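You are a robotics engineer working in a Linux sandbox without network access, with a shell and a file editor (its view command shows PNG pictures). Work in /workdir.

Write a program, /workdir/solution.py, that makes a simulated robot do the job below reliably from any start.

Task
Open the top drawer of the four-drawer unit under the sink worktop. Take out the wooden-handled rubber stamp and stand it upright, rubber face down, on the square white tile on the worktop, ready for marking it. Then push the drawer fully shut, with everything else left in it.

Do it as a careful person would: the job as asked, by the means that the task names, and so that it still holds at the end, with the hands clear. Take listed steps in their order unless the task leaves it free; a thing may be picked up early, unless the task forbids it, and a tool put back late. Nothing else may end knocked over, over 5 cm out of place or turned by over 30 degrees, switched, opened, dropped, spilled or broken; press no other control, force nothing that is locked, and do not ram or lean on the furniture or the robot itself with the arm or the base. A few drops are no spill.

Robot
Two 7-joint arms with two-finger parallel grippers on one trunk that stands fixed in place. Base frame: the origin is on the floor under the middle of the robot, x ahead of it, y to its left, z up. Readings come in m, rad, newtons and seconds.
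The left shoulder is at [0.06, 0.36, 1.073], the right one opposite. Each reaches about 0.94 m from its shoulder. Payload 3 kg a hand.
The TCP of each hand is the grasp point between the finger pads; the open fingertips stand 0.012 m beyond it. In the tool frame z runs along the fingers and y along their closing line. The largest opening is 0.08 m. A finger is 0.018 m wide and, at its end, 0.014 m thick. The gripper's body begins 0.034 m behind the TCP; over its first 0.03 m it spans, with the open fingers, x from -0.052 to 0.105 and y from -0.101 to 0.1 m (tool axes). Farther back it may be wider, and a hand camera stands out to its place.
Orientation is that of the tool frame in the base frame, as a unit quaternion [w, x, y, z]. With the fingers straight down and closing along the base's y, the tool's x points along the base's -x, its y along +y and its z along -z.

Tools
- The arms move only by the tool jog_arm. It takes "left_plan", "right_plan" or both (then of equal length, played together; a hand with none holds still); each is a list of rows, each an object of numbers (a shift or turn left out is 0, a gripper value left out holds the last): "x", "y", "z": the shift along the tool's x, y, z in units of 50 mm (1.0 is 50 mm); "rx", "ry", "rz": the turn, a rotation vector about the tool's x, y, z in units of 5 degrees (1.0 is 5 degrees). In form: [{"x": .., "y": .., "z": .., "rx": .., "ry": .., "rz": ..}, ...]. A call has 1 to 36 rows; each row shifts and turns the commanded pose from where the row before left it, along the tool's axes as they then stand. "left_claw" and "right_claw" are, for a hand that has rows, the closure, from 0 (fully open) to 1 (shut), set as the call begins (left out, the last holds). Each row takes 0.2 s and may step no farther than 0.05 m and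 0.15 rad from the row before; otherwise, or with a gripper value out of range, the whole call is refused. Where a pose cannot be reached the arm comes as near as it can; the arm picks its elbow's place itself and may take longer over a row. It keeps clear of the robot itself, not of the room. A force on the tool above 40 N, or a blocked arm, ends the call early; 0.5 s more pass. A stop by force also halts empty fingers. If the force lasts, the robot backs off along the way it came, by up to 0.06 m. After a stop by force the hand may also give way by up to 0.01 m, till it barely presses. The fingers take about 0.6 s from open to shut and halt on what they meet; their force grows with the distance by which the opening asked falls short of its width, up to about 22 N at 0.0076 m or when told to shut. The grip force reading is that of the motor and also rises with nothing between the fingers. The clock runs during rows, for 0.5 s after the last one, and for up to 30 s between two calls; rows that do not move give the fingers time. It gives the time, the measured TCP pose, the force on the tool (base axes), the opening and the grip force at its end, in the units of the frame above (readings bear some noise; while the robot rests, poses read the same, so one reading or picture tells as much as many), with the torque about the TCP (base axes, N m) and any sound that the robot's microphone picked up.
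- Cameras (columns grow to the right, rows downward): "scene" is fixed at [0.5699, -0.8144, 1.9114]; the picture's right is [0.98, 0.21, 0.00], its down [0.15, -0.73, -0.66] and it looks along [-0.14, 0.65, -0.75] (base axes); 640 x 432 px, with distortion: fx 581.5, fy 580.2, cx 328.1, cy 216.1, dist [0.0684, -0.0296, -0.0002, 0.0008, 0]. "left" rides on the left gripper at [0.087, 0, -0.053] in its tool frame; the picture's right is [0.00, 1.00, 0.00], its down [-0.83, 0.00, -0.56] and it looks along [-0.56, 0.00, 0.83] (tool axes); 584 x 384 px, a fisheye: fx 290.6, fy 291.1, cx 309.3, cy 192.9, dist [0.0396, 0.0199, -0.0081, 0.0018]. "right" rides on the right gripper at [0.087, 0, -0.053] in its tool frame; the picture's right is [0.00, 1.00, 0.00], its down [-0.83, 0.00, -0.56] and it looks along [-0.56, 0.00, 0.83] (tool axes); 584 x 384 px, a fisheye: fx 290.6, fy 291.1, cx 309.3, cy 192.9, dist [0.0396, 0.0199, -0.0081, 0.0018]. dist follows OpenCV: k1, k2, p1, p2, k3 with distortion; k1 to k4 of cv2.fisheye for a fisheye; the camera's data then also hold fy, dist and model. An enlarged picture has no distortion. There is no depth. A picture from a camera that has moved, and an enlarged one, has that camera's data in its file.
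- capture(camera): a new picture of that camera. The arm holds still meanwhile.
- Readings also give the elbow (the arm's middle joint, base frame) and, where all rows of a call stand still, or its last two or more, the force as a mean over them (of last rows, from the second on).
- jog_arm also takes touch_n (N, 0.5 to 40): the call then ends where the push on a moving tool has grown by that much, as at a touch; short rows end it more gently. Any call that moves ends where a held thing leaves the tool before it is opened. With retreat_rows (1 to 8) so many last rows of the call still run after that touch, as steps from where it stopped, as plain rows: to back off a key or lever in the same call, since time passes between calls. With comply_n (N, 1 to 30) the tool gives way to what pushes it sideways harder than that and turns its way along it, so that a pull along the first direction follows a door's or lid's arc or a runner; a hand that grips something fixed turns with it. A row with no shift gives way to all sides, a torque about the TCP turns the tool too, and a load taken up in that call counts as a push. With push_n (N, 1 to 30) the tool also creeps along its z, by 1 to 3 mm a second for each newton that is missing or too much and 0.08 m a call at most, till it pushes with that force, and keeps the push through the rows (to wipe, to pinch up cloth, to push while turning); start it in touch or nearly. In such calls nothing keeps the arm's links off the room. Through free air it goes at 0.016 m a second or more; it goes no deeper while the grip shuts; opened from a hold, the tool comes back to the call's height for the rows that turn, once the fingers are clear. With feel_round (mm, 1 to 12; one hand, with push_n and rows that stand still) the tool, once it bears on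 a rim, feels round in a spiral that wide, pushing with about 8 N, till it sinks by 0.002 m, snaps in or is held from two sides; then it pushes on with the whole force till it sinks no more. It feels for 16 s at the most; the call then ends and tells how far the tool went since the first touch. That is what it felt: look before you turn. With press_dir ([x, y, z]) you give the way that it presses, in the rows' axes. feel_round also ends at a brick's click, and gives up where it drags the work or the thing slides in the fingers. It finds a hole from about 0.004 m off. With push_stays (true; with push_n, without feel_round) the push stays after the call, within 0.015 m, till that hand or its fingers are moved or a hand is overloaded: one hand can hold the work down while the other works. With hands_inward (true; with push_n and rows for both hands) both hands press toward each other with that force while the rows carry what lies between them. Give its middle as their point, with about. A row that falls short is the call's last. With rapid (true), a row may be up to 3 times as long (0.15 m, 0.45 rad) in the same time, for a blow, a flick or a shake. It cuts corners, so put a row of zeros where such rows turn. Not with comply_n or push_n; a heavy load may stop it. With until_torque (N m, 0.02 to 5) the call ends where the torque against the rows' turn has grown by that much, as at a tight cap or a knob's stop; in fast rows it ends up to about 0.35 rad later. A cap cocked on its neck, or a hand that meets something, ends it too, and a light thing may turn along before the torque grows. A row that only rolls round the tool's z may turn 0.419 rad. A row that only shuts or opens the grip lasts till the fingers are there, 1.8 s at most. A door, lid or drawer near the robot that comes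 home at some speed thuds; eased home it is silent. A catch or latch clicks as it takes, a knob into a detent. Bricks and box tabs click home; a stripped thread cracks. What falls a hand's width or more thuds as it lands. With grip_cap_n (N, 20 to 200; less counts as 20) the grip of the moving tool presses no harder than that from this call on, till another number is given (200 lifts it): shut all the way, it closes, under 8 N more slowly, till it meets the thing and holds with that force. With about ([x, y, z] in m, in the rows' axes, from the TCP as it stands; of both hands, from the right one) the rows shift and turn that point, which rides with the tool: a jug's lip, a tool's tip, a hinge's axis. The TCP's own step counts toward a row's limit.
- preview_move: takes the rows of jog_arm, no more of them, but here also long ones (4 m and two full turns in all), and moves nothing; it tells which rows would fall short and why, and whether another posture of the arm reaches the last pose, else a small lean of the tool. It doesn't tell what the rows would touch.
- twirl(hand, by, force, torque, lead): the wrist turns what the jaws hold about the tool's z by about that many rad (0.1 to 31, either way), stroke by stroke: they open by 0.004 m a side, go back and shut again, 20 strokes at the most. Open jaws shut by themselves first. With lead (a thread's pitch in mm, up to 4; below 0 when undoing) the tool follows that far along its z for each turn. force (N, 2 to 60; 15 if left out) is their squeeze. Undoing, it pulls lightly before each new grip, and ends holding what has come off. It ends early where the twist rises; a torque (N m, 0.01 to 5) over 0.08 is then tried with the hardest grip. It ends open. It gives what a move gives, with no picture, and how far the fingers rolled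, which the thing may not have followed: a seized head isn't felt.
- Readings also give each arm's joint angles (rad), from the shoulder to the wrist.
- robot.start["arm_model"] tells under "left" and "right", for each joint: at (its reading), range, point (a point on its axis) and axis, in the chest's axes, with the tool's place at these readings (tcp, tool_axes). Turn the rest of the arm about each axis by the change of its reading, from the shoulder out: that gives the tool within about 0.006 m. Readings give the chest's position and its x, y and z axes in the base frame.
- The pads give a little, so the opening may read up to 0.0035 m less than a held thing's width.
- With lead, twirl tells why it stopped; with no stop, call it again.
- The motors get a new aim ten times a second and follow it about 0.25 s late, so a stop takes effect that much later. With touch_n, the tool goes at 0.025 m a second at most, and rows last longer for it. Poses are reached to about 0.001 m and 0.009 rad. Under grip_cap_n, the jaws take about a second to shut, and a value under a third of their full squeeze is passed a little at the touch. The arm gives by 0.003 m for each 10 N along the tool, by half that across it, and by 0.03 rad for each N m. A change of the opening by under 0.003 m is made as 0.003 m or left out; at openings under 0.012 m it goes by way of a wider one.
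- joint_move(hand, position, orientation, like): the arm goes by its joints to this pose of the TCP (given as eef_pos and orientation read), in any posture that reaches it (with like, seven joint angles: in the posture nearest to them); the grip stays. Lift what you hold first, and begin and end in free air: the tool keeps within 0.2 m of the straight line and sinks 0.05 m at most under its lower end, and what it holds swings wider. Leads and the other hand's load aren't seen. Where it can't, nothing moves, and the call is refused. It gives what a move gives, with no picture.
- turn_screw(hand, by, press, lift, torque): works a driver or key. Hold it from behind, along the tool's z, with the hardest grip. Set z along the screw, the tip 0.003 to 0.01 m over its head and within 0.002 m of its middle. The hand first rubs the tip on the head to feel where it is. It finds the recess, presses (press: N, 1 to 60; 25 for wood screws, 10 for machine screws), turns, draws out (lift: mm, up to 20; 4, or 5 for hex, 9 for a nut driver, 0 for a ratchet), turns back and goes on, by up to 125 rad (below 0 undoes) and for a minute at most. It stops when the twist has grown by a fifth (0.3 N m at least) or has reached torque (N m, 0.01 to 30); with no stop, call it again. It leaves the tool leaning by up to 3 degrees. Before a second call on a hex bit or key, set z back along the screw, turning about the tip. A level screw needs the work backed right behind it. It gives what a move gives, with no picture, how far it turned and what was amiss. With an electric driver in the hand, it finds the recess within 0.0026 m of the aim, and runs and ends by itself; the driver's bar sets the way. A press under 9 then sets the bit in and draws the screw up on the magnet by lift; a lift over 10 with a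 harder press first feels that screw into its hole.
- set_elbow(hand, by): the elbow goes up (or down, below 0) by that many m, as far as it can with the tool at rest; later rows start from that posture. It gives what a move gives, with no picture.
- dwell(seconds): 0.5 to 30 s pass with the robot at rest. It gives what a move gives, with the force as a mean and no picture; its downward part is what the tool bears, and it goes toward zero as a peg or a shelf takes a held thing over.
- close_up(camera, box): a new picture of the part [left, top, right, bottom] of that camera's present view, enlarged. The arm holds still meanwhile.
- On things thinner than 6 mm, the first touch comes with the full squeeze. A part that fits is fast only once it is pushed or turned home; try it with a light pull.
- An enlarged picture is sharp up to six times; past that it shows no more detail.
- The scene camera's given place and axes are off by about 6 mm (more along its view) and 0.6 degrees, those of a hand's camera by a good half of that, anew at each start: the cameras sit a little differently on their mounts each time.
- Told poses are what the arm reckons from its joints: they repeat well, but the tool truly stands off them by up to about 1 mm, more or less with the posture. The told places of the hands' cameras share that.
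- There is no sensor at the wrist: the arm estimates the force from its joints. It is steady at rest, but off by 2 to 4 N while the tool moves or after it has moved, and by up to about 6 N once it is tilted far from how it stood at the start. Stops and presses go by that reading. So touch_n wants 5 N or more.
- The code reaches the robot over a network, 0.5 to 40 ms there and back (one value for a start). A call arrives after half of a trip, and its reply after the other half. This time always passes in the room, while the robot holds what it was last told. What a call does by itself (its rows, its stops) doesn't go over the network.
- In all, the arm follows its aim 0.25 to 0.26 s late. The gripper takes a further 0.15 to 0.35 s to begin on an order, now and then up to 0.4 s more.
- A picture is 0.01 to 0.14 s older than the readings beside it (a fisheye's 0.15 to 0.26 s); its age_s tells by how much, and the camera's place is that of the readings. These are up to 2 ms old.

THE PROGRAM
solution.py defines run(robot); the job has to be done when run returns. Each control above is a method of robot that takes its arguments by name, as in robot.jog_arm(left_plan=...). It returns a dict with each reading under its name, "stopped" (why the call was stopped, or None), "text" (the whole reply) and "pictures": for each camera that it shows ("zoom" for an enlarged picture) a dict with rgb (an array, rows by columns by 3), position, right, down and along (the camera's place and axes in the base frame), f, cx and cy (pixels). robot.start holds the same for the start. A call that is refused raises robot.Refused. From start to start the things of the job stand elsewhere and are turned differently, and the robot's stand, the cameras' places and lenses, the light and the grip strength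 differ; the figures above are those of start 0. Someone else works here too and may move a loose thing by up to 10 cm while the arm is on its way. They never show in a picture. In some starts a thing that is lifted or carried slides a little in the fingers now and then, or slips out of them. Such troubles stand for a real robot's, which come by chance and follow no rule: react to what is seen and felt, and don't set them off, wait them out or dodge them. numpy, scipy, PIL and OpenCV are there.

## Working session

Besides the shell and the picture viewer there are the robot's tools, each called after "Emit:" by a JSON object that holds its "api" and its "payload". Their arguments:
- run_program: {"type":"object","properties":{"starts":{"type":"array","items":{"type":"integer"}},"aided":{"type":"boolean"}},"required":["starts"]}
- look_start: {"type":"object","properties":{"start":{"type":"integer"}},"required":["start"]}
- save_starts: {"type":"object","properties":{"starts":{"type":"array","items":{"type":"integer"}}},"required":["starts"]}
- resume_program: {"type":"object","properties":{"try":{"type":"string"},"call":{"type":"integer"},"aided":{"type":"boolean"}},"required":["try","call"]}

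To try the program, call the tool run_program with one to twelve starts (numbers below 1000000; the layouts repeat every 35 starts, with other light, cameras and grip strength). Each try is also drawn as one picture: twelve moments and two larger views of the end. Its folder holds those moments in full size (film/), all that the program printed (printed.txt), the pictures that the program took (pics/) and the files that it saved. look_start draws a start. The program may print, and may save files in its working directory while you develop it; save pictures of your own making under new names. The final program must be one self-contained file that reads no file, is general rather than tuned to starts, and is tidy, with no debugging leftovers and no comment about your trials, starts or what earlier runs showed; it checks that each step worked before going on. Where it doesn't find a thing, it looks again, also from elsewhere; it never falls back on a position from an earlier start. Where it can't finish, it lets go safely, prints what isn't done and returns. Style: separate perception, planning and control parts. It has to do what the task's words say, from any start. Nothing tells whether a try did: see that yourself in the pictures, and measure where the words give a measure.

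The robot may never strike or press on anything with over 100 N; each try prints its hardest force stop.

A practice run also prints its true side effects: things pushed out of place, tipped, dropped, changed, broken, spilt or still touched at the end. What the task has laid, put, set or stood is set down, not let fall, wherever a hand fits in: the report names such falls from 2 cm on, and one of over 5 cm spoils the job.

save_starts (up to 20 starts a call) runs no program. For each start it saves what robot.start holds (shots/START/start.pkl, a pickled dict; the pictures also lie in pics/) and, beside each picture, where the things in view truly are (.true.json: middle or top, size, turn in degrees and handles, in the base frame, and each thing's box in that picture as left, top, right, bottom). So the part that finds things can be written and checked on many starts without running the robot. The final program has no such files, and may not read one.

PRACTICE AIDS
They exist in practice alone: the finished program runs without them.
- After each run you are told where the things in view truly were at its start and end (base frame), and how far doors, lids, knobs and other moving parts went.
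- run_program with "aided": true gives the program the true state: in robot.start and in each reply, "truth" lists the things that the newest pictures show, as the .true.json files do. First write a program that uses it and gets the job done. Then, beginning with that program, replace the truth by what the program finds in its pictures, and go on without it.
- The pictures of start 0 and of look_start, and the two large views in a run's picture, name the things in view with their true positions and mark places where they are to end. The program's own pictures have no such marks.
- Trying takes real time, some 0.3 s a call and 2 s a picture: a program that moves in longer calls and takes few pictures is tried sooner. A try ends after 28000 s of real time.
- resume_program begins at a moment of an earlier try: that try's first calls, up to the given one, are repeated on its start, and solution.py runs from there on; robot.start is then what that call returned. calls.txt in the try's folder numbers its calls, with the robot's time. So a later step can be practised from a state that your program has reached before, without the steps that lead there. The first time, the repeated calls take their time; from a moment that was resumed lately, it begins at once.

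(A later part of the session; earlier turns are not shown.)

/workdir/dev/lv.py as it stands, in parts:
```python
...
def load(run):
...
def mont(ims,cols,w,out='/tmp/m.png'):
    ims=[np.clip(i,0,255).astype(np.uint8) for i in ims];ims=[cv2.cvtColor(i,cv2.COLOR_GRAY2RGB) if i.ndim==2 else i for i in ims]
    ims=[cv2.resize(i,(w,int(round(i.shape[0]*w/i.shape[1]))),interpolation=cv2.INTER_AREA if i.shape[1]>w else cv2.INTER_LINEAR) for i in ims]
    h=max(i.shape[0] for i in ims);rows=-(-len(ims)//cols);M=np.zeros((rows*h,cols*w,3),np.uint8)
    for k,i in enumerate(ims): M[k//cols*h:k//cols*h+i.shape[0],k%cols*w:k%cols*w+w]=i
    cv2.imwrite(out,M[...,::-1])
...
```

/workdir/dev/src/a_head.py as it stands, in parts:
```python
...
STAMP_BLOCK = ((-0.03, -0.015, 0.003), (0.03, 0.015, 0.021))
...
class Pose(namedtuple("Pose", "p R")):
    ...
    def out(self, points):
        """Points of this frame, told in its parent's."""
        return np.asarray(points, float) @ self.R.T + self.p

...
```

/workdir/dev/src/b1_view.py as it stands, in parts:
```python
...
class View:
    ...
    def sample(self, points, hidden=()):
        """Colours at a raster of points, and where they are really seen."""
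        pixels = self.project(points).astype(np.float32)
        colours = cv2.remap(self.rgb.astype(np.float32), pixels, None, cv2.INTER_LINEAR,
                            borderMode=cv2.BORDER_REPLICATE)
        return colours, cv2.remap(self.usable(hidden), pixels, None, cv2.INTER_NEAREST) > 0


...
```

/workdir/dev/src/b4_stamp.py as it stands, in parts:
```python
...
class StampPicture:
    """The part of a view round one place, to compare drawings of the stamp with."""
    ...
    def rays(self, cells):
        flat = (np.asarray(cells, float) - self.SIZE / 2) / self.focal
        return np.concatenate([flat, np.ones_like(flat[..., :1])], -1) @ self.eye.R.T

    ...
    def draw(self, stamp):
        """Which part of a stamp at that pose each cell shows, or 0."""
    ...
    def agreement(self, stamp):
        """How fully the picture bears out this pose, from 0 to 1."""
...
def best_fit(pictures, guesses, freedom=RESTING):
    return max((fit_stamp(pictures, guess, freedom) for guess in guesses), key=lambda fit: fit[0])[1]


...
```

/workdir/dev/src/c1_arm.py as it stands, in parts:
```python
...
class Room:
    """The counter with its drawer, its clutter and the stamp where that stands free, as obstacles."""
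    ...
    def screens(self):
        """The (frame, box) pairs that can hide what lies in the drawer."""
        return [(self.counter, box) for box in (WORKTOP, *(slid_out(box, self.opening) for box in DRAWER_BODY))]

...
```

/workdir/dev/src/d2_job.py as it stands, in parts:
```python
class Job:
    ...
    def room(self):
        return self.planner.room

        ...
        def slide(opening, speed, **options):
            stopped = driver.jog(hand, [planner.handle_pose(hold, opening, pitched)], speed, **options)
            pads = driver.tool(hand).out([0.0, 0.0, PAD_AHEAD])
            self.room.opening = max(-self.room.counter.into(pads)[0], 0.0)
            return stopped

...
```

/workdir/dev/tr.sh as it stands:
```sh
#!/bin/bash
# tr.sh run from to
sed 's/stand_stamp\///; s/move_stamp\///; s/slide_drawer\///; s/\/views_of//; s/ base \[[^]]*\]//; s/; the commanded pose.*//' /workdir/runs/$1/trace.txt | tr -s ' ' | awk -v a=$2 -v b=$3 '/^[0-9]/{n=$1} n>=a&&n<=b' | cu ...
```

Emit:
{"api": "run_program", "payload": {"starts": [19,20,21,22,23,24,25,26,27,28,29,30]}}

```text
start 19: the program ran to its end; ended at 239 s after 127 calls; force stops 0; side effects: none; picture: runs/017_start19/film.png
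truly, at the start (base frame, m): top worktop drawer middle [0.776, 0.014, 0.788], slid to 0.0 (shut 0.0, open 0.475); blank tile middle [0.597, -0.074, 0.913], turned 50.0 degrees; sponge middle [0.648, 0.17, 0.926]; storage jar lid middle [0.848, -0.15, 1.004], turned -90.0 degrees; storage jar middle [0.848, -0.15, 0.96], turned -90.0 degrees
truly, at the end (base frame, m): top worktop drawer middle [0.776, 0.014, 0.788], slid to 0.0 (shut 0.0, open 0.475); rubber stamp middle [0.598, -0.075, 0.954], turned -156.0 degrees; blank tile middle [0.597, -0.074, 0.913], turned 50.0 degrees
truly, parts that move: top worktop drawer slides from 0 (shut) to 475 (open) mm: 0 at the start, 0 to 301.7 on the way, 0 at the end; water spray trigger turns from 0 (shut) to 20 (open) degrees: -0 at the start, -0 to -0 on the way, -0 at the end; second worktop drawer slides from 0 (shut) to 475 (open) mm: 0 at the start, 0 to 0 on the way, 0 at the end; third worktop drawer slides from 0 (shut) to 475 (open) mm: 0 at the start, 0 to 0 on the way, 0 at the end
The stamp stands on the tile and the drawer is shut.

start 20: the program ran to its end; ended at 420 s after 190 calls; force stops 0; side effects: none; picture: runs/017_start20/film.png
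truly, at the start (base frame, m): top worktop drawer middle [0.926, -0.037, 0.788], slid to 0.0 (shut 0.0, open 0.475); blank tile middle [0.743, -0.05, 0.913], turned 62.0 degrees; sponge middle [0.798, 0.12, 0.926]
truly, at the end (base frame, m): top worktop drawer middle [0.926, -0.037, 0.788], slid to 0.0 (shut 0.0, open 0.475); rubber stamp middle [0.742, -0.053, 0.954], turned -103.0 degrees; blank tile middle [0.743, -0.05, 0.913], turned 62.0 degrees
truly, parts that move: top worktop drawer slides from 0 (shut) to 475 (open) mm: 0 at the start, 0 to 400.5 on the way, 0 at the end; water spray trigger turns from 0 (shut) to 20 (open) degrees: -0 at the start, -0 to -0 on the way, -0 at the end; second worktop drawer slides from 0 (shut) to 475 (open) mm: 0 at the start, 0 to 0 on the way, 0 at the end; third worktop drawer slides from 0 (shut) to 475 (open) mm: 0 at the start, 0 to 0 on the way, 0 at the end
Setback: the stamp is not in the fingers.
Setback: the stamp is out of sight or out of reach.
Setback: the stamp is out of sight or out of reach.
The stamp stands on the tile and the drawer is shut.

start 21: the program ran to its end; ended at 223 s after 124 calls; force stops 0; side effects: none; picture: runs/017_start21/film.png
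truly, at the start (base frame, m): top worktop drawer middle [0.826, -0.037, 0.788], slid to 0.0 (shut 0.0, open 0.475); blank tile middle [0.847, -0.018, 0.913], turned 62.0 degrees; sponge middle [0.698, 0.12, 0.926]; storage jar lid middle [0.898, -0.2, 1.004], turned -90.0 degrees; storage jar middle [0.898, -0.2, 0.96], turned -90.0 degrees
truly, at the end (base frame, m): top worktop drawer middle [0.826, -0.037, 0.788], slid to 0.0003 (shut 0.0, open 0.475); rubber stamp middle [0.848, -0.017, 0.954], turned -118.0 degrees; blank tile middle [0.847, -0.018, 0.913], turned 62.0 degrees
truly, parts that move: top worktop drawer slides from 0 (shut) to 475 (open) mm: 0 at the start, 0 to 300.8 on the way, 0.3 at the end; water spray trigger turns from 0 (shut) to 20 (open) degrees: -0 at the start, -0 to -0 on the way, -0 at the end; second worktop drawer slides from 0 (shut) to 475 (open) mm: 0 at the start, 0 to 0 on the way, 0 at the end; third worktop drawer slides from 0 (shut) to 475 (open) mm: 0 at the start, 0 to 0 on the way, 0 at the end
The stamp stands on the tile and the drawer is shut.

start 22: the program ran to its end; ended at 222 s after 124 calls; force stops 0; side effects: none; picture: runs/017_start22/film.png
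truly, at the start (base frame, m): top worktop drawer middle [0.876, -0.086, 0.788], slid to 0.0 (shut 0.0, open 0.475); blank tile middle [0.87, -0.089, 0.913], turned 149.0 degrees; sponge middle [0.748, 0.07, 0.926]; storage jar lid middle [0.948, -0.25, 1.004], turned -90.0 degrees; storage jar middle [0.948, -0.25, 0.96], turned -90.0 degrees
truly, at the end (base frame, m): top worktop drawer middle [0.876, -0.086, 0.788], slid to 0.0 (shut 0.0, open 0.475); rubber stamp middle [0.87, -0.088, 0.954], turned 82.0 degrees; blank tile middle [0.87, -0.089, 0.913], turned 149.0 degrees
truly, parts that move: top worktop drawer slides from 0 (shut) to 475 (open) mm: 0 at the start, 0 to 297.6 on the way, 0 at the end; water spray trigger turns from 0 (shut) to 20 (open) degrees: -0 at the start, -0 to -0 on the way, -0 at the end; second worktop drawer slides from 0 (shut) to 475 (open) mm: 0 at the start, 0 to 0 on the way, 0 at the end; third worktop drawer slides from 0 (shut) to 475 (open) mm: 0 at the start, 0 to 0 on the way, 0 at the end
The stamp stands on the tile and the drawer is shut.

start 23: the program ran to its end; ended at 238 s after 131 calls; force stops 0; side effects: none; picture: runs/017_start23/film.png
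truly, at the start (base frame, m): top worktop drawer middle [0.926, 0.063, 0.788], slid to 0.0 (shut 0.0, open 0.475); blank tile middle [0.85, -0.116, 0.913], turned 79.0 degrees; sponge middle [0.798, 0.22, 0.926]; storage jar lid middle [0.998, -0.1, 1.004], turned -90.0 degrees; storage jar middle [0.998, -0.1, 0.96], turned -90.0 degrees
truly, at the end (base frame, m): top worktop drawer middle [0.926, 0.063, 0.788], slid to 0.0001 (shut 0.0, open 0.475); rubber stamp middle [0.848, -0.11, 0.954], turned 3.0 degrees; blank tile middle [0.85, -0.116, 0.913], turned 79.0 degrees
truly, parts that move: top worktop drawer slides from 0 (shut) to 475 (open) mm: 0 at the start, 0 to 297.9 on the way, 0.1 at the end; water spray trigger turns from 0 (shut) to 20 (open) degrees: -0 at the start, -0 to -0 on the way, -0 at the end; second worktop drawer slides from 0 (shut) to 475 (open) mm: 0 at the start, 0 to 0 on the way, 0 at the end; third worktop drawer slides from 0 (shut) to 475 (open) mm: 0 at the start, 0 to 0 on the way, 0 at the end
The stamp stands on the tile and the drawer is shut.

start 24: the program ran to its end; ended at 347 s after 183 calls; force stops 1, the hardest at 40 N; side effects: none; picture: runs/017_start24/film.png
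truly, at the start (base frame, m): top worktop drawer middle [0.776, 0.013, 0.788], slid to 0.0 (shut 0.0, open 0.475); blank tile middle [0.599, -0.131, 0.913], turned 24.0 degrees; sponge middle [0.648, 0.17, 0.926]; storage jar lid middle [0.848, -0.15, 1.004], turned -90.0 degrees; storage jar middle [0.848, -0.15, 0.96], turned -90.0 degrees
truly, at the end (base frame, m): top worktop drawer middle [0.776, 0.013, 0.788], slid to 0.0 (shut 0.0, open 0.475); rubber stamp middle [0.599, -0.131, 0.954], turned -177.0 degrees; blank tile middle [0.599, -0.131, 0.913], turned 24.0 degrees
truly, parts that move: top worktop drawer slides from 0 (shut) to 475 (open) mm: 0 at the start, 0 to 302.1 on the way, 0 at the end; water spray trigger turns from 0 (shut) to 20 (open) degrees: -0 at the start, -0 to -0 on the way, -0 at the end; second worktop drawer slides from 0 (shut) to 475 (open) mm: 0 at the start, 0 to 0 on the way, 0 at the end; third worktop drawer slides from 0 (shut) to 475 (open) mm: 0 at the start, 0 to 0 on the way, 0 at the end; tap spout turns from 0 (shut) to 60 (open) degrees: 0 at the start, 0 to 0 on the way, 0 at the end
Setback: the stamp is no longer where it was seen.
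Setback: the stamp is no longer where it was seen.
Setback: the drawer did not follow the hand (stopped in row 3 (right hand): the held thing left the tool; the commanded pose is now the measured one).
The stamp stands on the tile and the drawer is shut.

start 25: the program ran to its end; ended at 228 s after 128 calls; force stops 0; side effects: none; picture: runs/017_start25/film.png
truly, at the start (base frame, m): top worktop drawer middle [0.976, -0.087, 0.788], slid to 0.0 (shut 0.0, open 0.475); blank tile middle [0.855, -0.133, 0.913], turned 88.0 degrees; sponge middle [0.848, 0.07, 0.926]
truly, at the end (base frame, m): top worktop drawer middle [0.976, -0.087, 0.788], slid to 0.0 (shut 0.0, open 0.475); rubber stamp middle [0.856, -0.131, 0.954], turned 132.0 degrees; blank tile middle [0.855, -0.133, 0.913], turned 88.0 degrees
truly, parts that move: top worktop drawer slides from 0 (shut) to 475 (open) mm: 0 at the start, 0 to 300.1 on the way, 0 at the end; water spray trigger turns from 0 (shut) to 20 (open) degrees: -0 at the start, -0 to -0 on the way, -0 at the end; second worktop drawer slides from 0 (shut) to 475 (open) mm: 0 at the start, 0 to 0 on the way, 0 at the end; third worktop drawer slides from 0 (shut) to 475 (open) mm: 0 at the start, 0 to 0 on the way, 0 at the end
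The stamp stands on the tile and the drawer is shut.

start 26: the program ran to its end; ended at 231 s after 126 calls; force stops 0; side effects: none; picture: runs/017_start26/film.png
truly, at the start (base frame, m): top worktop drawer middle [0.876, 0.013, 0.788], slid to 0.0 (shut 0.0, open 0.475); blank tile middle [0.724, -0.011, 0.913], turned -158.0 degrees; sponge middle [0.748, 0.17, 0.926]; storage jar lid middle [0.948, -0.15, 1.004], turned -90.0 degrees; storage jar middle [0.948, -0.15, 0.96], turned -90.0 degrees
truly, at the end (base frame, m): top worktop drawer middle [0.876, 0.013, 0.788], slid to 0.0 (shut 0.0, open 0.475); rubber stamp middle [0.726, -0.011, 0.954], turned 139.0 degrees; blank tile middle [0.724, -0.011, 0.913], turned -158.0 degrees
truly, parts that move: top worktop drawer slides from 0 (shut) to 475 (open) mm: 0 at the start, 0 to 299.8 on the way, 0 at the end; water spray trigger turns from 0 (shut) to 20 (open) degrees: -0 at the start, -0 to -0 on the way, -0 at the end; second worktop drawer slides from 0 (shut) to 475 (open) mm: 0 at the start, 0 to 0 on the way, 0 at the end; third worktop drawer slides from 0 (shut) to 475 (open) mm: 0 at the start, 0 to 0 on the way, 0 at the end
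The stamp stands on the tile and the drawer is shut.

start 27: the program ran to its end; ended at 234 s after 130 calls; force stops 0; side effects: none; picture: runs/017_start27/film.png
truly, at the start (base frame, m): top worktop drawer middle [0.976, 0.013, 0.788], slid to 0.0 (shut 0.0, open 0.475); blank tile middle [0.838, -0.06, 0.913], turned -104.0 degrees; sponge middle [0.848, 0.17, 0.926]
truly, at the end (base frame, m): top worktop drawer middle [0.976, 0.013, 0.788], slid to 0.0002 (shut 0.0, open 0.475); rubber stamp middle [0.838, -0.06, 0.954], turned 174.0 degrees; blank tile middle [0.838, -0.06, 0.913], turned -104.0 degrees
truly, parts that move: top worktop drawer slides from 0 (shut) to 475 (open) mm: 0 at the start, 0 to 301.1 on the way, 0.2 at the end; water spray trigger turns from 0 (shut) to 20 (open) degrees: -0 at the start, -0 to -0 on the way, -0 at the end; second worktop drawer slides from 0 (shut) to 475 (open) mm: 0 at the start, 0 to 0 on the way, 0 at the end; third worktop drawer slides from 0 (shut) to 475 (open) mm: 0 at the start, 0 to 0 on the way, 0 at the end
The stamp stands on the tile and the drawer is shut.

start 28: the program ran to its end; ended at 1150 s after 526 calls; force stops 0; side effects: stamp tipped; stamp was dropped, not set down; rubber stamp was let fall 10 cm into its place; picture: runs/017_start28/film.png
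truly, at the start (base frame, m): top worktop drawer middle [0.826, -0.037, 0.788], slid to 0.0 (shut 0.0, open 0.475); blank tile middle [0.785, -0.009, 0.913], turned 4.0 degrees; sponge middle [0.698, 0.12, 0.926]; storage jar lid middle [0.898, -0.2, 1.004], turned -90.0 degrees; storage jar middle [0.898, -0.2, 0.96], turned -90.0 degrees; water spray trigger middle [1.027, 0.08, 1.09], turned to -0.0 degrees (shut 0.0, open 20.0)
truly, at the end (base frame, m): top worktop drawer middle [0.485, -0.037, 0.788], slid to 0.3415 (shut 0.0, open 0.475); rubber stamp middle [0.487, -0.003, 0.786], turned -171.0 degrees; blank tile middle [0.785, -0.009, 0.913], turned 4.0 degrees
truly, parts that move: top worktop drawer slides from 0 (shut) to 475 (open) mm: 0 at the start, 0 to 341.5 on the way, 341.5 at the end; water spray trigger turns from 0 (shut) to 20 (open) degrees: -0 at the start, -0 to -0 on the way, -0 at the end; second worktop drawer slides from 0 (shut) to 475 (open) mm: 0 at the start, 0 to 0 on the way, 0 at the end; third worktop drawer slides from 0 (shut) to 475 (open) mm: 0 at the start, 0 to 0 on the way, 0 at the end
Setback: the stamp is not in the fingers.
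Setback: the stamp is out of sight or out of reach.
Setback: the stamp is out of sight or out of reach.
Setback: the stamp is out of sight or out of reach.
Setback: the stamp is out of sight or out of reach.
Setback: the stamp is out of sight or out of reach.
Setback: the stamp is out of sight or out of reach.
Setback: the stamp is out of sight or out of reach.
Not done: stand the stamp on the tile; shut the drawer; see that the stamp still stands on the tile.

start 29: the program ran to its end; ended at 220 s after 124 calls; force stops 0; side effects: none; picture: runs/017_start29/film.png
truly, at the start (base frame, m): top worktop drawer middle [0.926, -0.036, 0.788], slid to 0.0 (shut 0.0, open 0.475); blank tile middle [0.809, -0.168, 0.913], turned 176.0 degrees; sponge middle [0.798, 0.12, 0.926]
truly, at the end (base frame, m): top worktop drawer middle [0.926, -0.036, 0.788], slid to 0.0 (shut 0.0, open 0.475); rubber stamp middle [0.809, -0.169, 0.954], turned 115.0 degrees; blank tile middle [0.809, -0.168, 0.913], turned 176.0 degrees
truly, parts that move: top worktop drawer slides from 0 (shut) to 475 (open) mm: 0 at the start, 0 to 299.1 on the way, 0 at the end; water spray trigger turns from 0 (shut) to 20 (open) degrees: -0 at the start, -0 to -0 on the way, -0 at the end; second worktop drawer slides from 0 (shut) to 475 (open) mm: 0 at the start, 0 to 0 on the way, 0 at the end; third worktop drawer slides from 0 (shut) to 475 (open) mm: 0 at the start, 0 to 0 on the way, 0 at the end
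The stamp stands on the tile and the drawer is shut.

start 30: the program ran to its end; ended at 228 s after 125 calls; force stops 0; side effects: none; picture: runs/017_start30/film.png
truly, at the start (base frame, m): top worktop drawer middle [0.826, 0.063, 0.788], slid to 0.0 (shut 0.0, open 0.475); blank tile middle [0.777, -0.055, 0.913], turned -115.0 degrees; sponge middle [0.698, 0.22, 0.926]; storage jar lid middle [0.898, -0.1, 1.004], turned -90.0 degrees; storage jar middle [0.898, -0.1, 0.96], turned -90.0 degrees
truly, at the end (base frame, m): top worktop drawer middle [0.826, 0.063, 0.788], slid to 0.0002 (shut 0.0, open 0.475); rubber stamp middle [0.778, -0.054, 0.954], turned 47.0 degrees; blank tile middle [0.777, -0.055, 0.913], turned -115.0 degrees
truly, parts that move: top worktop drawer slides from 0 (shut) to 475 (open) mm: 0 at the start, 0 to 298.8 on the way, 0.2 at the end; water spray trigger turns from 0 (shut) to 20 (open) degrees: -0 at the start, -0 to -0 on the way, -0 at the end; second worktop drawer slides from 0 (shut) to 475 (open) mm: 0 at the start, 0 to 0 on the way, 0 at the end; third worktop drawer slides from 0 (shut) to 475 (open) mm: 0 at the start, 0 to 0 on the way, 0 at the end
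The stamp stands on the tile and the drawer is shut.
```

```bash
cd /workdir/dev; ./tr.sh 017_start24 48 190 170 | grep -v -e joint_move -e preview | sed 's/F \[/[/' | head -120
```

```text
52 82 close_up l open_drawer/measure_opening [-0.286 -0.001 1.075] g0.0799 [1.6 0.3 1.6] view 9
 find_opening 0.3019 0.21133809
55 86 close_up l locate_stamp [-0.104 0.004 1.052] g0.0799 [ 1. -0. 0.1] view 10
 find_stamp [-0.2 0.072 0.767] yaw -177.3 up 1.00 0.95 
58 90 close_up l locate_stamp [-0.103 -0.005 1.052] g0.0799 [1.1 2. 0.5] view 11
 find_stamp [-0.2 0.071 0.767] yaw -176.9 up 1.00 0.98 
 reconcile [-0.2 0.072 0.767] yaw -177.4 up 1.00 
 pick right (0.0, 0.0, 0.002) 0.32 room 13.5
63 116 jog_arm r take_stamp [-0.202 0.072 0.9 ] g0.0378 [-0.4 -1.6 1.6] 
65 117 close_up r take_stamp [-0.201 0.072 0.9 ] g0.0378 [-0.2 -1.6 0.9] view 12
 check_stamp None 
66 118 jog_arm r let_go [-0.201 0.072 0.9 ] g0.0378 [-0.2 -1.7 1.2] 
67 119 jog_arm r let_go [-0.202 0.072 0.93 ] g0.0378 [ 0.5 -1.3 0.3] 
68 121 jog_arm r let_go [-0.201 0.072 1.049] g0.0378 [-0.2 -1.1 -0.5] 
73 130 close_up l locate_stamp [-0.103 0.005 1.052] g0.0799 [0.8 0.2 1. ] view 13
 find_stamp [-0.2 0.072 0.767] yaw -178.3 up 1.00 0.98 
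76 134 close_up l locate_stamp [-0.103 -0.005 1.052] g0.0799 [1.3 1. 1.1] view 14
 find_stamp [-0.2 0.072 0.767] yaw -178.3 up 1.00 0.98 
 reconcile [-0.2 0.072 0.767] yaw -177.0 up 1.00 
 pick right (0.0, 0.0, 0.002) 0.36 room 13.0
81 159 jog_arm r take_stamp [-0.201 0.072 0.901] g0.0378 [ 1.2 -0.3 1. ] 
83 160 close_up r take_stamp [-0.201 0.073 0.9 ] g0.0378 [ 0.9 -0.6 0.5] view 15
 check_stamp None 
84 161 jog_arm r let_go [-0.201 0.073 0.9 ] g0.0378 [ 0.9 -0.6 0.5] 
85 162 jog_arm r let_go [-0.201 0.073 0.93 ] g0.0378 [ 0.2 -0.5 0.3] 
86 164 jog_arm r let_go [-0.202 0.073 1.048] g0.0378 [ 0.3 -0.7 -0.1] 
91 173 close_up l locate_stamp [-0.103 0.005 1.052] g0.0799 [ 1. 0.8 -0.4] view 16
 find_stamp [-0.2 0.072 0.767] yaw -177.4 up 1.00 0.96 
94 177 close_up l locate_stamp [-0.103 -0.005 1.052] g0.0799 [ 1.7 1. -0.9] view 17
 find_stamp [-0.2 0.072 0.767] yaw -179.7 up 1.00 0.97 
 reconcile [-0.2 0.072 0.767] yaw -176.6 up 1.00 
 pick left (-0.15, 0.0, 0.002) 0.65 room 14.7
97 196 jog_arm l take_stamp [-0.2 0.072 0.899] g0.0799 [ 1.6 -0.6 0.3] 
99 197 close_up l take_stamp [-0.2 0.072 0.9 ] g0.0799 [ 1.3 -0.7 0.5] view 18
 check_stamp [-0.199 0.072 0.767] yaw -176.6 up 1.00 
100 198 jog_arm l take_stamp [-0.2 0.072 0.9 ] g0.0386 [ 0.7 1.1 -0.6] 
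101 200 jog_arm l take_stamp [-0.198 0.072 0.865] g0.0386 [ 1.6 -0.1 1.2] 
102 202 jog_arm l take_stamp [-0.199 0.072 0.83 ] g0.0386 [ 1.3 1.4 -0.4] 
103 203 jog_arm l take_stamp [-0.199 0.072 0.83 ] g0.0259 [ 1.2 1.1 -0.3] 
104 207 jog_arm l take_stamp/lead [-0.199 0.072 1.032] g0.0259 [-0.2 0.8 -0.1] 
106 208 close_up l deliver/look_at_grip [-0.2 0.072 1.033] g0.0259 [0.5 0.4 0.2] view 19
 check_held same [0.891 0.904 2.456]
108 214 jog_arm l deliver/carry/lead [ 0.072 -0.144 1.048] g0.0259 [0.7 0.9 0.8] 
110 215 close_up l deliver/follow_tile/look_at_grip [ 0.072 -0.144 1.049] g0.0259 [ 1.7 0.8 -0.3] view 20
 check_held same [0.982 1. 2.456]
 find_tile [ 0.07 -0.143 0.917] yaw 24.1 up 1.00 0.9901732
111 218 jog_arm l set_down [ 0.072 -0.144 1. ] g0.0259 [ 0.9 -0. -0.3] 
112 222 jog_arm l set_down [ 0.072 -0.144 0.979] g0.0259 [ 0.5 -0. 1.9] stopped in row 20 (left hand): the force on the tool changed by as much as was asked
113 224 jog_arm l let_go [ 0.072 -0.144 0.979] g0.0378 [ 0.4 -0. 1.6] 
114 225 jog_arm l let_go [ 0.072 -0.144 1.009] g0.0378 [-0.1 2.3 -0.4] 
115 226 jog_arm l let_go [ 0.072 -0.144 1.048] g0.0378 [ 1.7 -0.4 0. ] 
119 236 jog_arm r locate_stamp [-0.014 -0.174 1.165] g0.0799 [ 0.2 -1.2 0.9] 
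121 237 close_up r locate_stamp [-0.014 -0.175 1.165] g0.0799 [ 0.2 -1.4 0.9] view 21
 find_stamp [ 0.073 -0.144 0.917] yaw -175.1 up 1.00 0.87 
124 242 close_up r locate_stamp [-0.014 -0.112 1.165] g0.0799 [ 0.3 -1.9 0.6] view 22
 find_stamp [ 0.073 -0.144 0.917] yaw -176.4 up 1.00 0.95 
 reconcile [ 0.073 -0.144 0.917] yaw -176.1 up 1.00 
 find_tile [ 0.072 -0.142 0.917] yaw 24.1 up 1.00 0.8005438
128 253 jog_arm l shut_drawer/measure_opening [-0.289 -0. 1.075] g0.0799 [-0.1 1.2 1. ] 
130 254 close_up l shut_drawer/measure_opening [-0.289 -0. 1.075] g0.0799 [-0.2 1.1 0.9] view 23
 find_opening 0.3020 0.20996985
136 266 jog_arm r shut_drawer/slide_drawer [-0.33 0.045 0.942] g0.0378 [ 0.5 -0. -0.5] 
137 267 jog_arm r shut_drawer/slide_drawer [-0.328 0.045 0.832] g0.0378 [ 0.4 0.3 -0.5] 
 hold ('right', 1, 0.0, 0.045, 0.8) True
138 268 jog_arm r shut_drawer/take_handle [-0.305 0.045 0.807] g0.0378 [-0.2 0.5 -0.8] 
139 269 jog_arm r shut_drawer/take_handle [-0.303 0.045 0.809] g0.0119 [-0.7 0.2 -0.9] stopped in row 1 (right hand): the force on the tool passed its limit at 40 N (th
140 271 jog_arm r shut_drawer/slide_leg/slide [-0.276 0.044 0.807] g0.0122 [-1.7 0.2 -1.6] stopped in row 3 (right hand): the held thing left the tool
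141 272 jog_arm r shut_drawer/slide_drawer [-0.276 0.044 0.807] g0.0381 [-0.3 0. -0.1] 
142 273 jog_arm r shut_drawer/slide_drawer [-0.3 0.045 0.833] g0.0381 [ 0.1 1.2 -0.6] 
143 274 jog_arm r shut_drawer/slide_drawer [-0.3 0.045 0.942] g0.0381 [ 0. 0.5 -0.4] 
149 285 close_up l shut_drawer/measure_opening [-0.261 0. 1.075] g0.0799 [1.7 1.2 0.3] view 24
 find_opening 0.2781 0.21684629
155 295 jog_arm r shut_drawer/slide_drawer [-0.305 0.045 0.942] g0.0381 [0.3 0.2 0.1] 
156 297 jog_arm r shut_drawer/slide_drawer [-0.305 0.045 0.832] g0.0381 [ 1.3 0.3 -0.9] 
 hold ('right', 1, 0.0, 0.045, 0.8) True
157 298 jog_arm r shut_drawer/take_handle [-0.28 0.045 0.807] g0.0381 [ 0.2 1.2 -0.5] 
158 300 jog_arm r shut_drawer/take_handle [-0.279 0.045 0.808] g0.0119 [3.2 0.4 5.3] 
159 303 jog_arm r shut_drawer/slide_leg/slide [-0.094 0.044 0.808] g0.0119 [-2.6 -3.7 7.5] 
 hold ('right', 1, 0.0, 0.045, 0.8) False
160 305 jog_arm r shut_drawer/take_handle [-0.094 0.044 0.808] g0.0378 [-0.1 -0.5 -1.1] 
161 307 jog_arm r shut_drawer/take_handle [-0.094 0.046 0.803] g0.0378 [ 2.1 3. -0.3] 
162 308 jog_arm r shut_drawer/take_handle [-0.095 0.045 0.804] g0.0378 [ 2. 2.5 -0.6] 
163 310 jog_arm r shut_drawer/take_handle [-0.095 0.045 0.805] g0.0119 [1.8 2.2 1.9] 
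164 311 jog_arm r shut_drawer/slide_leg/slide [-0.034 0.045 0.805] g0.0119 [-1.6 0.5 4.2] 
165 314 jog_arm r shut_drawer/slide_leg/slide [-0. 0.045 0.805] g0.0119 [-7.2 -1.3 2.8] heard: click
166 316 jog_arm r shut_drawer/slide_drawer [-0. 0.045 0.805] g0.0378 [ 0.4 2.3 -1. ] 
167 318 jog_arm r shut_drawer/slide_drawer [-0.064 0.044 0.81 ] g0.0378 [3.1 3.1 0.9] 
168 319 jog_arm r shut_drawer/slide_drawer [-0.068 0.045 0.811] g0.0378 [2.3 3. 0.7] 
169 321 jog_arm r shut_drawer/slide_drawer [-0.067 0.045 1.01 ] g0.0378 [ 2.4 2.2 -0.8] 
174 329 close_up l shut_drawer/measure_opening [-0.054 0. 1.07 ] g0.0799 [-0.2 1.6 -0.9] view 25
 find_opening -0.0005 0.2261079
177 337 jog_arm r locate_stamp [-0.013 -0.175 1.165] g0.0799 [ 0.1 -1.4 1. ] 
179 338 close_up r locate_stamp [-0.013 -0.175 1.165] g0.0799 [ 0.1 -1.5 0.9] view 26
 find_stamp [ 0.073 -0.144 0.917] yaw -174.8 up 1.00 0.86 
182 342 close_up r locate_stamp [-0.013 -0.112 1.165] g0.0799 [ 0.8 -2.3 1.1] view 27
 find_stamp [ 0.073 -0.144 0.917] yaw -176.9 up 1.00 0.94 
 reconcile [ 0.073 -0.144 0.917] yaw -175.1 up 1.00 
 find_tile [ 0.072 -0.142 0.917] yaw 24.1 up 1.00 0.79131436
cpu 71 {'right': array([0.001, 0.001, 0.001, 0.006, 0.001, 0.002]), 'left': array([-0.003, -0.001, -0.001, 0.001, -0.002, 0.002])}
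```

```bash
cd /workdir/dev && cat > t33.py <<'E'
from lv import *
ims=[]
for a in sys.argv[1:]:
    run,ks=a.split(':');L=load(run)
    for k in map(int,ks.split(',')):
        v=L['views'][k];room=Room(L['counter'],v.opening)
        p=StampPicture(v,v.stamp.out(np.mean(STAMP_BLOCK,0)),room.screens())
        f=best_fit([p],[p.slide(v.stamp)[1]])
        col,_=v.sample(p.eye.p+p.rays(np.dstack(np.indices((p.SIZE,)*2)[::-1])))
        col=np.clip(col*(.5+.5*p.seen[...,None]),0,255).astype(np.uint8)
        d=p.draw(f);e=(ndimage.maximum_filter(d,2)!=ndimage.minimum_filter(d,2));col[e]=(0,255,0)
        print(p.agreement(v.stamp),p.agreement(f),f.p-v.stamp.p);ims+=[col,p.likeness*255]
mont(ims,4,300)
E
python3 t33.py 017_start24:12,15; ./tr.sh 017_start20 58 200 170 | grep -v -e joint_move -e preview -e close_up| sed 's/F \[/[/' | head -70;  ./tr.sh 017_start28 58 110 170 | grep -v -e joint_move -e preview | sed 's/F \[/[/' | head -50
```

```text
0.12 0.42554608 [0.0029 0.0003 0.    ]
0.20666666 0.50666666 [0.0024 0.0003 0.    ]
 find_stamp [-0.178 0.118 0.767] yaw 101.4 up 1.00 0.90 
 find_stamp [-0.178 0.116 0.767] yaw 101.8 up 1.00 0.94 
 reconcile [-0.178 0.117 0.767] yaw 101.4 up 1.00 
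 pick right (0.0, -0.15, 0.002) 0.85 room 9.8
66 116 jog_arm r take_stamp [-0.177 0.106 0.9 ] g0.0799 [ 0.4 -1.7 1.1] 
 check_stamp [-0.178 0.116 0.767] yaw 104.2 up 1.00 
69 120 jog_arm r take_stamp [-0.177 0.107 0.899] g0.0383 [ 0.3 -0.5 1.1] 
70 121 jog_arm r take_stamp [-0.178 0.11 0.866] g0.0383 [ 0.3 -2.2 0.1] 
71 124 jog_arm r take_stamp [-0.178 0.117 0.83 ] g0.0383 [-0.4 -1.2 1. ] 
72 125 jog_arm r take_stamp [-0.178 0.117 0.83 ] g0.0257 [-0.5 -1. 1. ] 
73 128 jog_arm r take_stamp/lead [-0.178 0.105 0.946] g0.0000 [-0.4 -1.9 0.5] stopped in row 9 (right hand): the held thing left the tool
74 129 jog_arm r let_go [-0.178 0.105 0.946] g0.0380 [-0.2 -2.1 0.8] 
75 130 jog_arm r let_go [-0.178 0.1 0.975] g0.0380 [-1.3 -1.1 -0.5] 
76 132 jog_arm r let_go [-0.178 0.094 1.049] g0.0380 [-0.6 -2. -0.2] 
78 138 jog_arm r locate_stamp [-0.101 0.006 1.053] g0.0795 [ 0.5 -1.1 -0.1] 
 find_stamp [-0.108 0.064 0.782] yaw -175.4 up 0.00 0.74 
 find_stamp [-0.108 0.063 0.782] yaw -175.3 up 0.00 0.76 
 reconcile [-0.108 0.063 0.782] yaw -175.3 up 0.00 
89 186 jog_arm l widen_drawer/slide_drawer [-0.327 -0.045 0.942] g0.0376 [ 0.5 0.5 -0.9] 
90 187 jog_arm l widen_drawer/slide_drawer [-0.327 -0.045 0.832] g0.0376 [ 1.2 0.8 -1.3] 
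 hold ('left', 1, 0.0, -0.045, 0.8) True
91 189 jog_arm l widen_drawer/take_handle [-0.302 -0.044 0.807] g0.0376 [ 1. 0.8 -1. ] 
92 190 jog_arm l widen_drawer/take_handle [-0.301 -0.044 0.808] g0.0119 [3. 0.6 1.4] 
93 193 jog_arm l widen_drawer/slide_leg/slide [-0.401 -0.044 0.808] g0.0119 [4.8 6.1 5.5] 
94 195 jog_arm l widen_drawer/slide_drawer [-0.401 -0.044 0.808] g0.0380 [ 2.9 0.4 -0.7] 
95 196 jog_arm l widen_drawer/slide_drawer [-0.427 -0.046 0.831] g0.0380 [ 2. 0.7 -0.7] 
96 197 jog_arm l widen_drawer/slide_drawer [-0.426 -0.045 0.833] g0.0380 [ 0.6 1.9 -1. ] 
97 198 jog_arm l widen_drawer/slide_drawer [-0.425 -0.046 0.942] g0.0380 [ 1.4 0.4 -1.4] 
 find_opening 0.4004 0.21594776
 find_stamp [-0.208 0.064 0.782] yaw -176.6 up 0.00 0.79 
 find_stamp [-0.208 0.063 0.782] yaw -176.7 up 0.00 0.78 
 reconcile [-0.208 0.064 0.781] yaw -176.1 up 0.00 
 find_stamp [-0.209 0.064 0.782] yaw -175.6 up 0.00 0.83 
 find_stamp [-0.207 0.063 0.782] yaw -176.7 up 0.00 0.78 
 reconcile [-0.209 0.064 0.781] yaw -175.6 up 0.00 
 find_stamp [-0.209 0.064 0.782] yaw -175.4 up 0.00 0.80 
 find_stamp [-0.208 0.063 0.782] yaw -176.7 up 0.00 0.76 
 reconcile [-0.208 0.063 0.781] yaw -176.1 up 0.03 
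 pick right (-1.2, 0.0, 0.005) 2.12 room 4.2
123 302 jog_arm r take_stamp [-0.208 0.001 0.858] g0.0795 [-1.4 -3.5 1.2] 
 check_stamp [-0.208 0.065 0.781] yaw -175.9 up 0.03 
126 304 jog_arm r take_stamp [-0.208 0.001 0.858] g0.0383 [-0.9 -3.5 0.9] 
127 305 jog_arm r take_stamp [-0.206 0.003 0.822] g0.0383 [ 0.7 -1.3 0.7] 
128 308 jog_arm r take_stamp [-0.205 0.002 0.788] g0.0383 [-0.7 -2.3 1.3] 
129 309 jog_arm r take_stamp [-0.205 0.002 0.788] g0.0261 [-0.5 -2.2 1.5] 
130 313 jog_arm r take_stamp/lead [-0.21 0.002 1.035] g0.0261 [-0.7 -1.4 -1.3] 
 check_held same [0.433 0.737 3.844]
134 321 jog_arm r deliver/carry/lead [ 0.06 -0.014 1.052] g0.0261 [-2.3 0.7 -3.9] 
 check_held same [0.44 0.787 4.432]
 find_tile None 0.38
138 327 jog_arm r deliver/follow_tile/lead [-0.269 0.038 1.093] g0.0261 [-1. 1.1 -3.6] 
 check_held same [0.447 0.747 4.014]
 find_tile [ 0.067 -0.014 0.917] yaw 62.2 up 1.00 1.0274558
141 332 jog_arm r deliver/follow_tile/lead [ 0.06 -0.013 1.053] g0.0261 [-1.8 -0.1 -4.9] 
142 335 jog_arm r set_down [ 0.06 -0.013 1.001] g0.0261 [-1.3 0.9 -3.9] 
143 340 jog_arm r set_down [ 0.059 -0.014 0.981] g0.0261 [-0.9 0.1 -2.2] stopped in row 20 (right hand): the force on the tool changed by as much as was asked
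144 341 jog_arm r let_go [ 0.059 -0.014 0.981] g0.0380 [-0.9 0.3 -2.6] 
145 342 jog_arm r let_go [ 0.06 -0.013 1.01 ] g0.0380 [-1.9 0.9 -3.6] 
146 344 jog_arm r let_go [ 0.059 -0.013 1.048] g0.0380 [-2.1 0.5 -2.9] 
149 349 jog_arm r locate_stamp [-0.022 -0.046 1.165] g0.0795 [ 0.2 -1.1 0.9] 
 find_stamp [ 0.066 -0.016 0.917] yaw -106.4 up 1.00 0.97 
 find_stamp [ 0.064 -0.016 0.917] yaw -102.8 up 1.00 1.00 
 reconcile [ 0.065 -0.016 0.917] yaw -102.3 up 1.00 
 find_tile [ 0.067 -0.014 0.917] yaw 62.2 up 1.00 1.0957228
 find_opening 0.4003 0.20804222
163 370 jog_arm l shut_drawer/slide_drawer [-0.427 -0.045 0.943] g0.0380 [ 1.7 0.3 -0.9] 
164 372 jog_arm l shut_drawer/slide_drawer [-0.428 -0.044 0.832] g0.0380 [ 1. 0.7 -2.2] 
 hold ('left', 1, 0.0, -0.045, 0.8) True
165 373 jog_arm l shut_drawer/take_handle [-0.403 -0.045 0.807] g0.0380 [ 1.3 1.4 -0.4] 
166 375 jog_arm l shut_drawer/take_handle [-0.402 -0.045 0.808] g0.0119 [3.2 2. 2. ] 
58 94 close_up r locate_stamp [-0.1 -0.004 1.052] g0.0799 [-1.5 1.1 -0.2] view 11
 find_stamp [-0.177 0.086 0.767] yaw -47.6 up 1.00 0.99 
 reconcile [-0.177 0.086 0.767] yaw -47.6 up 1.00 
 pick right (0.15, -0.15, 0.002) 0.39 room 20.9
61 111 jog_arm r take_stamp [-0.177 0.074 0.899] g0.0799 [-0.3 0.4 0.3] 
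63 112 close_up r take_stamp [-0.177 0.074 0.9 ] g0.0799 [-0.3 0.3 0.3] view 12
 check_stamp [-0.177 0.085 0.767] yaw -46.9 up 1.00 
64 114 jog_arm r take_stamp [-0.177 0.074 0.9 ] g0.0384 [-0.3 0.3 0.2] 
65 115 jog_arm r take_stamp [-0.177 0.08 0.865] g0.0384 [0.4 1. 0.4] 
66 118 jog_arm r take_stamp [-0.177 0.085 0.83 ] g0.0384 [-0.2 0.9 1.4] 
67 119 jog_arm r take_stamp [-0.177 0.085 0.83 ] g0.0258 [-0.3 1. 1.7] 
68 121 jog_arm r take_stamp/lead [-0.176 0.075 0.95 ] g0.0000 [ 0.3 -0.4 -0.4] stopped in row 9 (right hand): the held thing left the tool
69 123 jog_arm r let_go [-0.176 0.075 0.951] g0.0381 [0.2 0.5 0.2] 
70 124 jog_arm r let_go [-0.175 0.071 0.98 ] g0.0381 [-0.1 0.6 0.2] 
71 126 jog_arm r let_go [-0.175 0.064 1.047] g0.0381 [-0.8 -0.1 0.1] 
73 132 jog_arm r locate_stamp [-0.101 0.005 1.053] g0.0799 [0.4 1. 1.1] 
75 133 close_up r locate_stamp [-0.101 0.005 1.053] g0.0799 [0.4 1. 1.2] view 13
 find_stamp [-0.056 0.067 0.782] yaw -168.6 up 0.00 0.30 
78 138 close_up r locate_stamp [-0.101 -0.005 1.052] g0.0799 [-0.1 2.5 0.6] view 14
 find_stamp [-0.051 0.068 0.782] yaw -170.6 up 0.00 0.28 
81 144 close_up r locate_stamp [ 0.114 -0.031 1.165] g0.0799 [-1.3 1.4 0.3] view 15
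 find_stamp [-0.059 0.068 0.782] yaw -165.0 up 0.00 0.35 
84 151 close_up r locate_stamp [0.109 0.005 1.165] g0.0799 [-0.5 0.8 0.1] view 16
 find_stamp [-0.058 0.066 0.782] yaw -165.0 up 0.00 0.43 
87 157 close_up r locate_stamp [-0.106 0.011 1.053] g0.0799 [-0.3 1.3 0.5] view 17
 find_stamp [-0.057 0.068 0.782] yaw -166.3 up 0.00 0.22 
90 164 close_up r locate_stamp [-0.105 -0.011 1.053] g0.0799 [-0.5 2.2 0.3] view 18
 find_stamp [-0.053 0.067 0.782] yaw -169.9 up 0.00 0.36 
93 174 jog_arm l locate_stamp [-0.103 0.003 1.052] g0.0799 [ 2. -1.4 1.8] 
95 175 close_up l locate_stamp [-0.102 0.003 1.052] g0.0799 [ 1.9 -1.3 1.9] view 19
 find_stamp [-0.056 0.068 0.782] yaw -168.1 up 0.00 0.29 
98 180 close_up l locate_stamp [-0.103 -0.005 1.052] g0.0799 [0.2 0.7 0.9] view 20
 find_stamp [-0.054 0.067 0.782] yaw -169.7 up 0.00 0.25 
101 186 close_up l locate_stamp [-0.106 0.01 1.052] g0.0799 [ 1.4 -2.2 2.2] view 21
 find_stamp [-0.053 0.069 0.782] yaw -167.7 up 0.00 0.16 
104 192 close_up l locate_stamp [-0.107 -0.01 1.052] g0.0799 [ 2.3 1.6 -1.1] view 22
 find_stamp [-0.054 0.067 0.782] yaw -169.9 up 0.00 0.31 
110 203 close_up r locate_stamp [ 0.143 -0.072 1.165] g0.0799 [-0.5 0.4 -0.9] view 23
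 find_stamp None 0.00 
```

View /tmp/m.png

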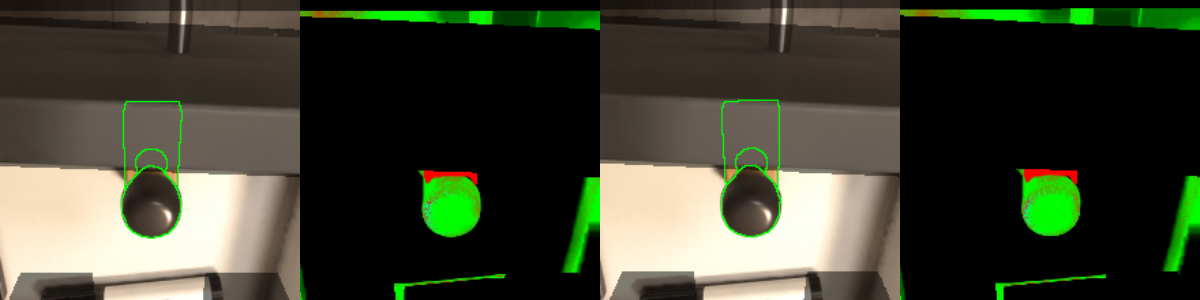

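```bash
cd /workdir/dev && grep -n "view \|find_stamp\|find_open" ../runs/017_start28/trace.txt | grep -A1 -e "view 3[0-9]" | grep find_ | head -12 | cut -c1-120; python3 - <<'E'
from lv import *
A=load('017_start28');B=load('017_start20')
print([(k,round(v.opening,2)) for k,v in enumerate(A['views']) if k>28 and k<45])
mont([A['views'][k].rgb for k in (13,16,33,34)]+[B['views'][k].rgb for k in (13,16)],3,500)
E
```

```text
148:    find_stamp [-0.098  0.068  0.782] base [0.4794, 0.031] yaw -168.6 up 0.00 0.36 
151:    find_stamp [ 0.049 -0.137  0.797] base [0.6265, -0.1737] yaw -70.1 up 0.00 0.47 
154:    find_stamp [-0.013  0.012  0.782] base [0.5643, -0.0245] yaw 58.9 up 0.00 0.55 
157:    find_stamp [-0.085  0.066  0.802] base [0.4921, 0.0289] yaw 132.5 up -0.28 0.93 
160:    find_stamp [-0.102  0.07   0.782] base [0.4752, 0.0333] yaw -163.9 up 0.00 0.57 
163:    find_stamp [ 0.043 -0.137  0.797] base [0.6203, -0.173] yaw -73.9 up 0.00 0.57 
166:    find_stamp [ 0.044 -0.137  0.797] base [0.6214, -0.1731] yaw -75.0 up 0.00 0.60 
171:    find_stamp [-0.098  0.068  0.782] base [0.4794, 0.0315] yaw -168.1 up 0.00 0.32 
174:    find_stamp [ 0.047 -0.137  0.797] base [0.6247, -0.173] yaw -73.4 up 0.00 0.50 
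177:    find_stamp [ 0.049 -0.138  0.797] base [0.6263, -0.1741] yaw -69.6 up 0.00 0.51 
[(29, np.float64(0.34)), (30, np.float64(0.34)), (31, np.float64(0.34)), (32, np.float64(0.34)), (33, np.float64(0.34)), (34, np.float64(0.34)), (35, np.float64(0.34)), (36, np.float64(0.34)), (37, np.float64(0.34)), (38, np.float64(0.34)), (39, np.float64(0.34)), (40, np.float64(0.34)), (41, np.float64(0.34)), (42, np.float64(0.34)), (43, np.float64(0.34)), (44, np.float64(0.34))]
```

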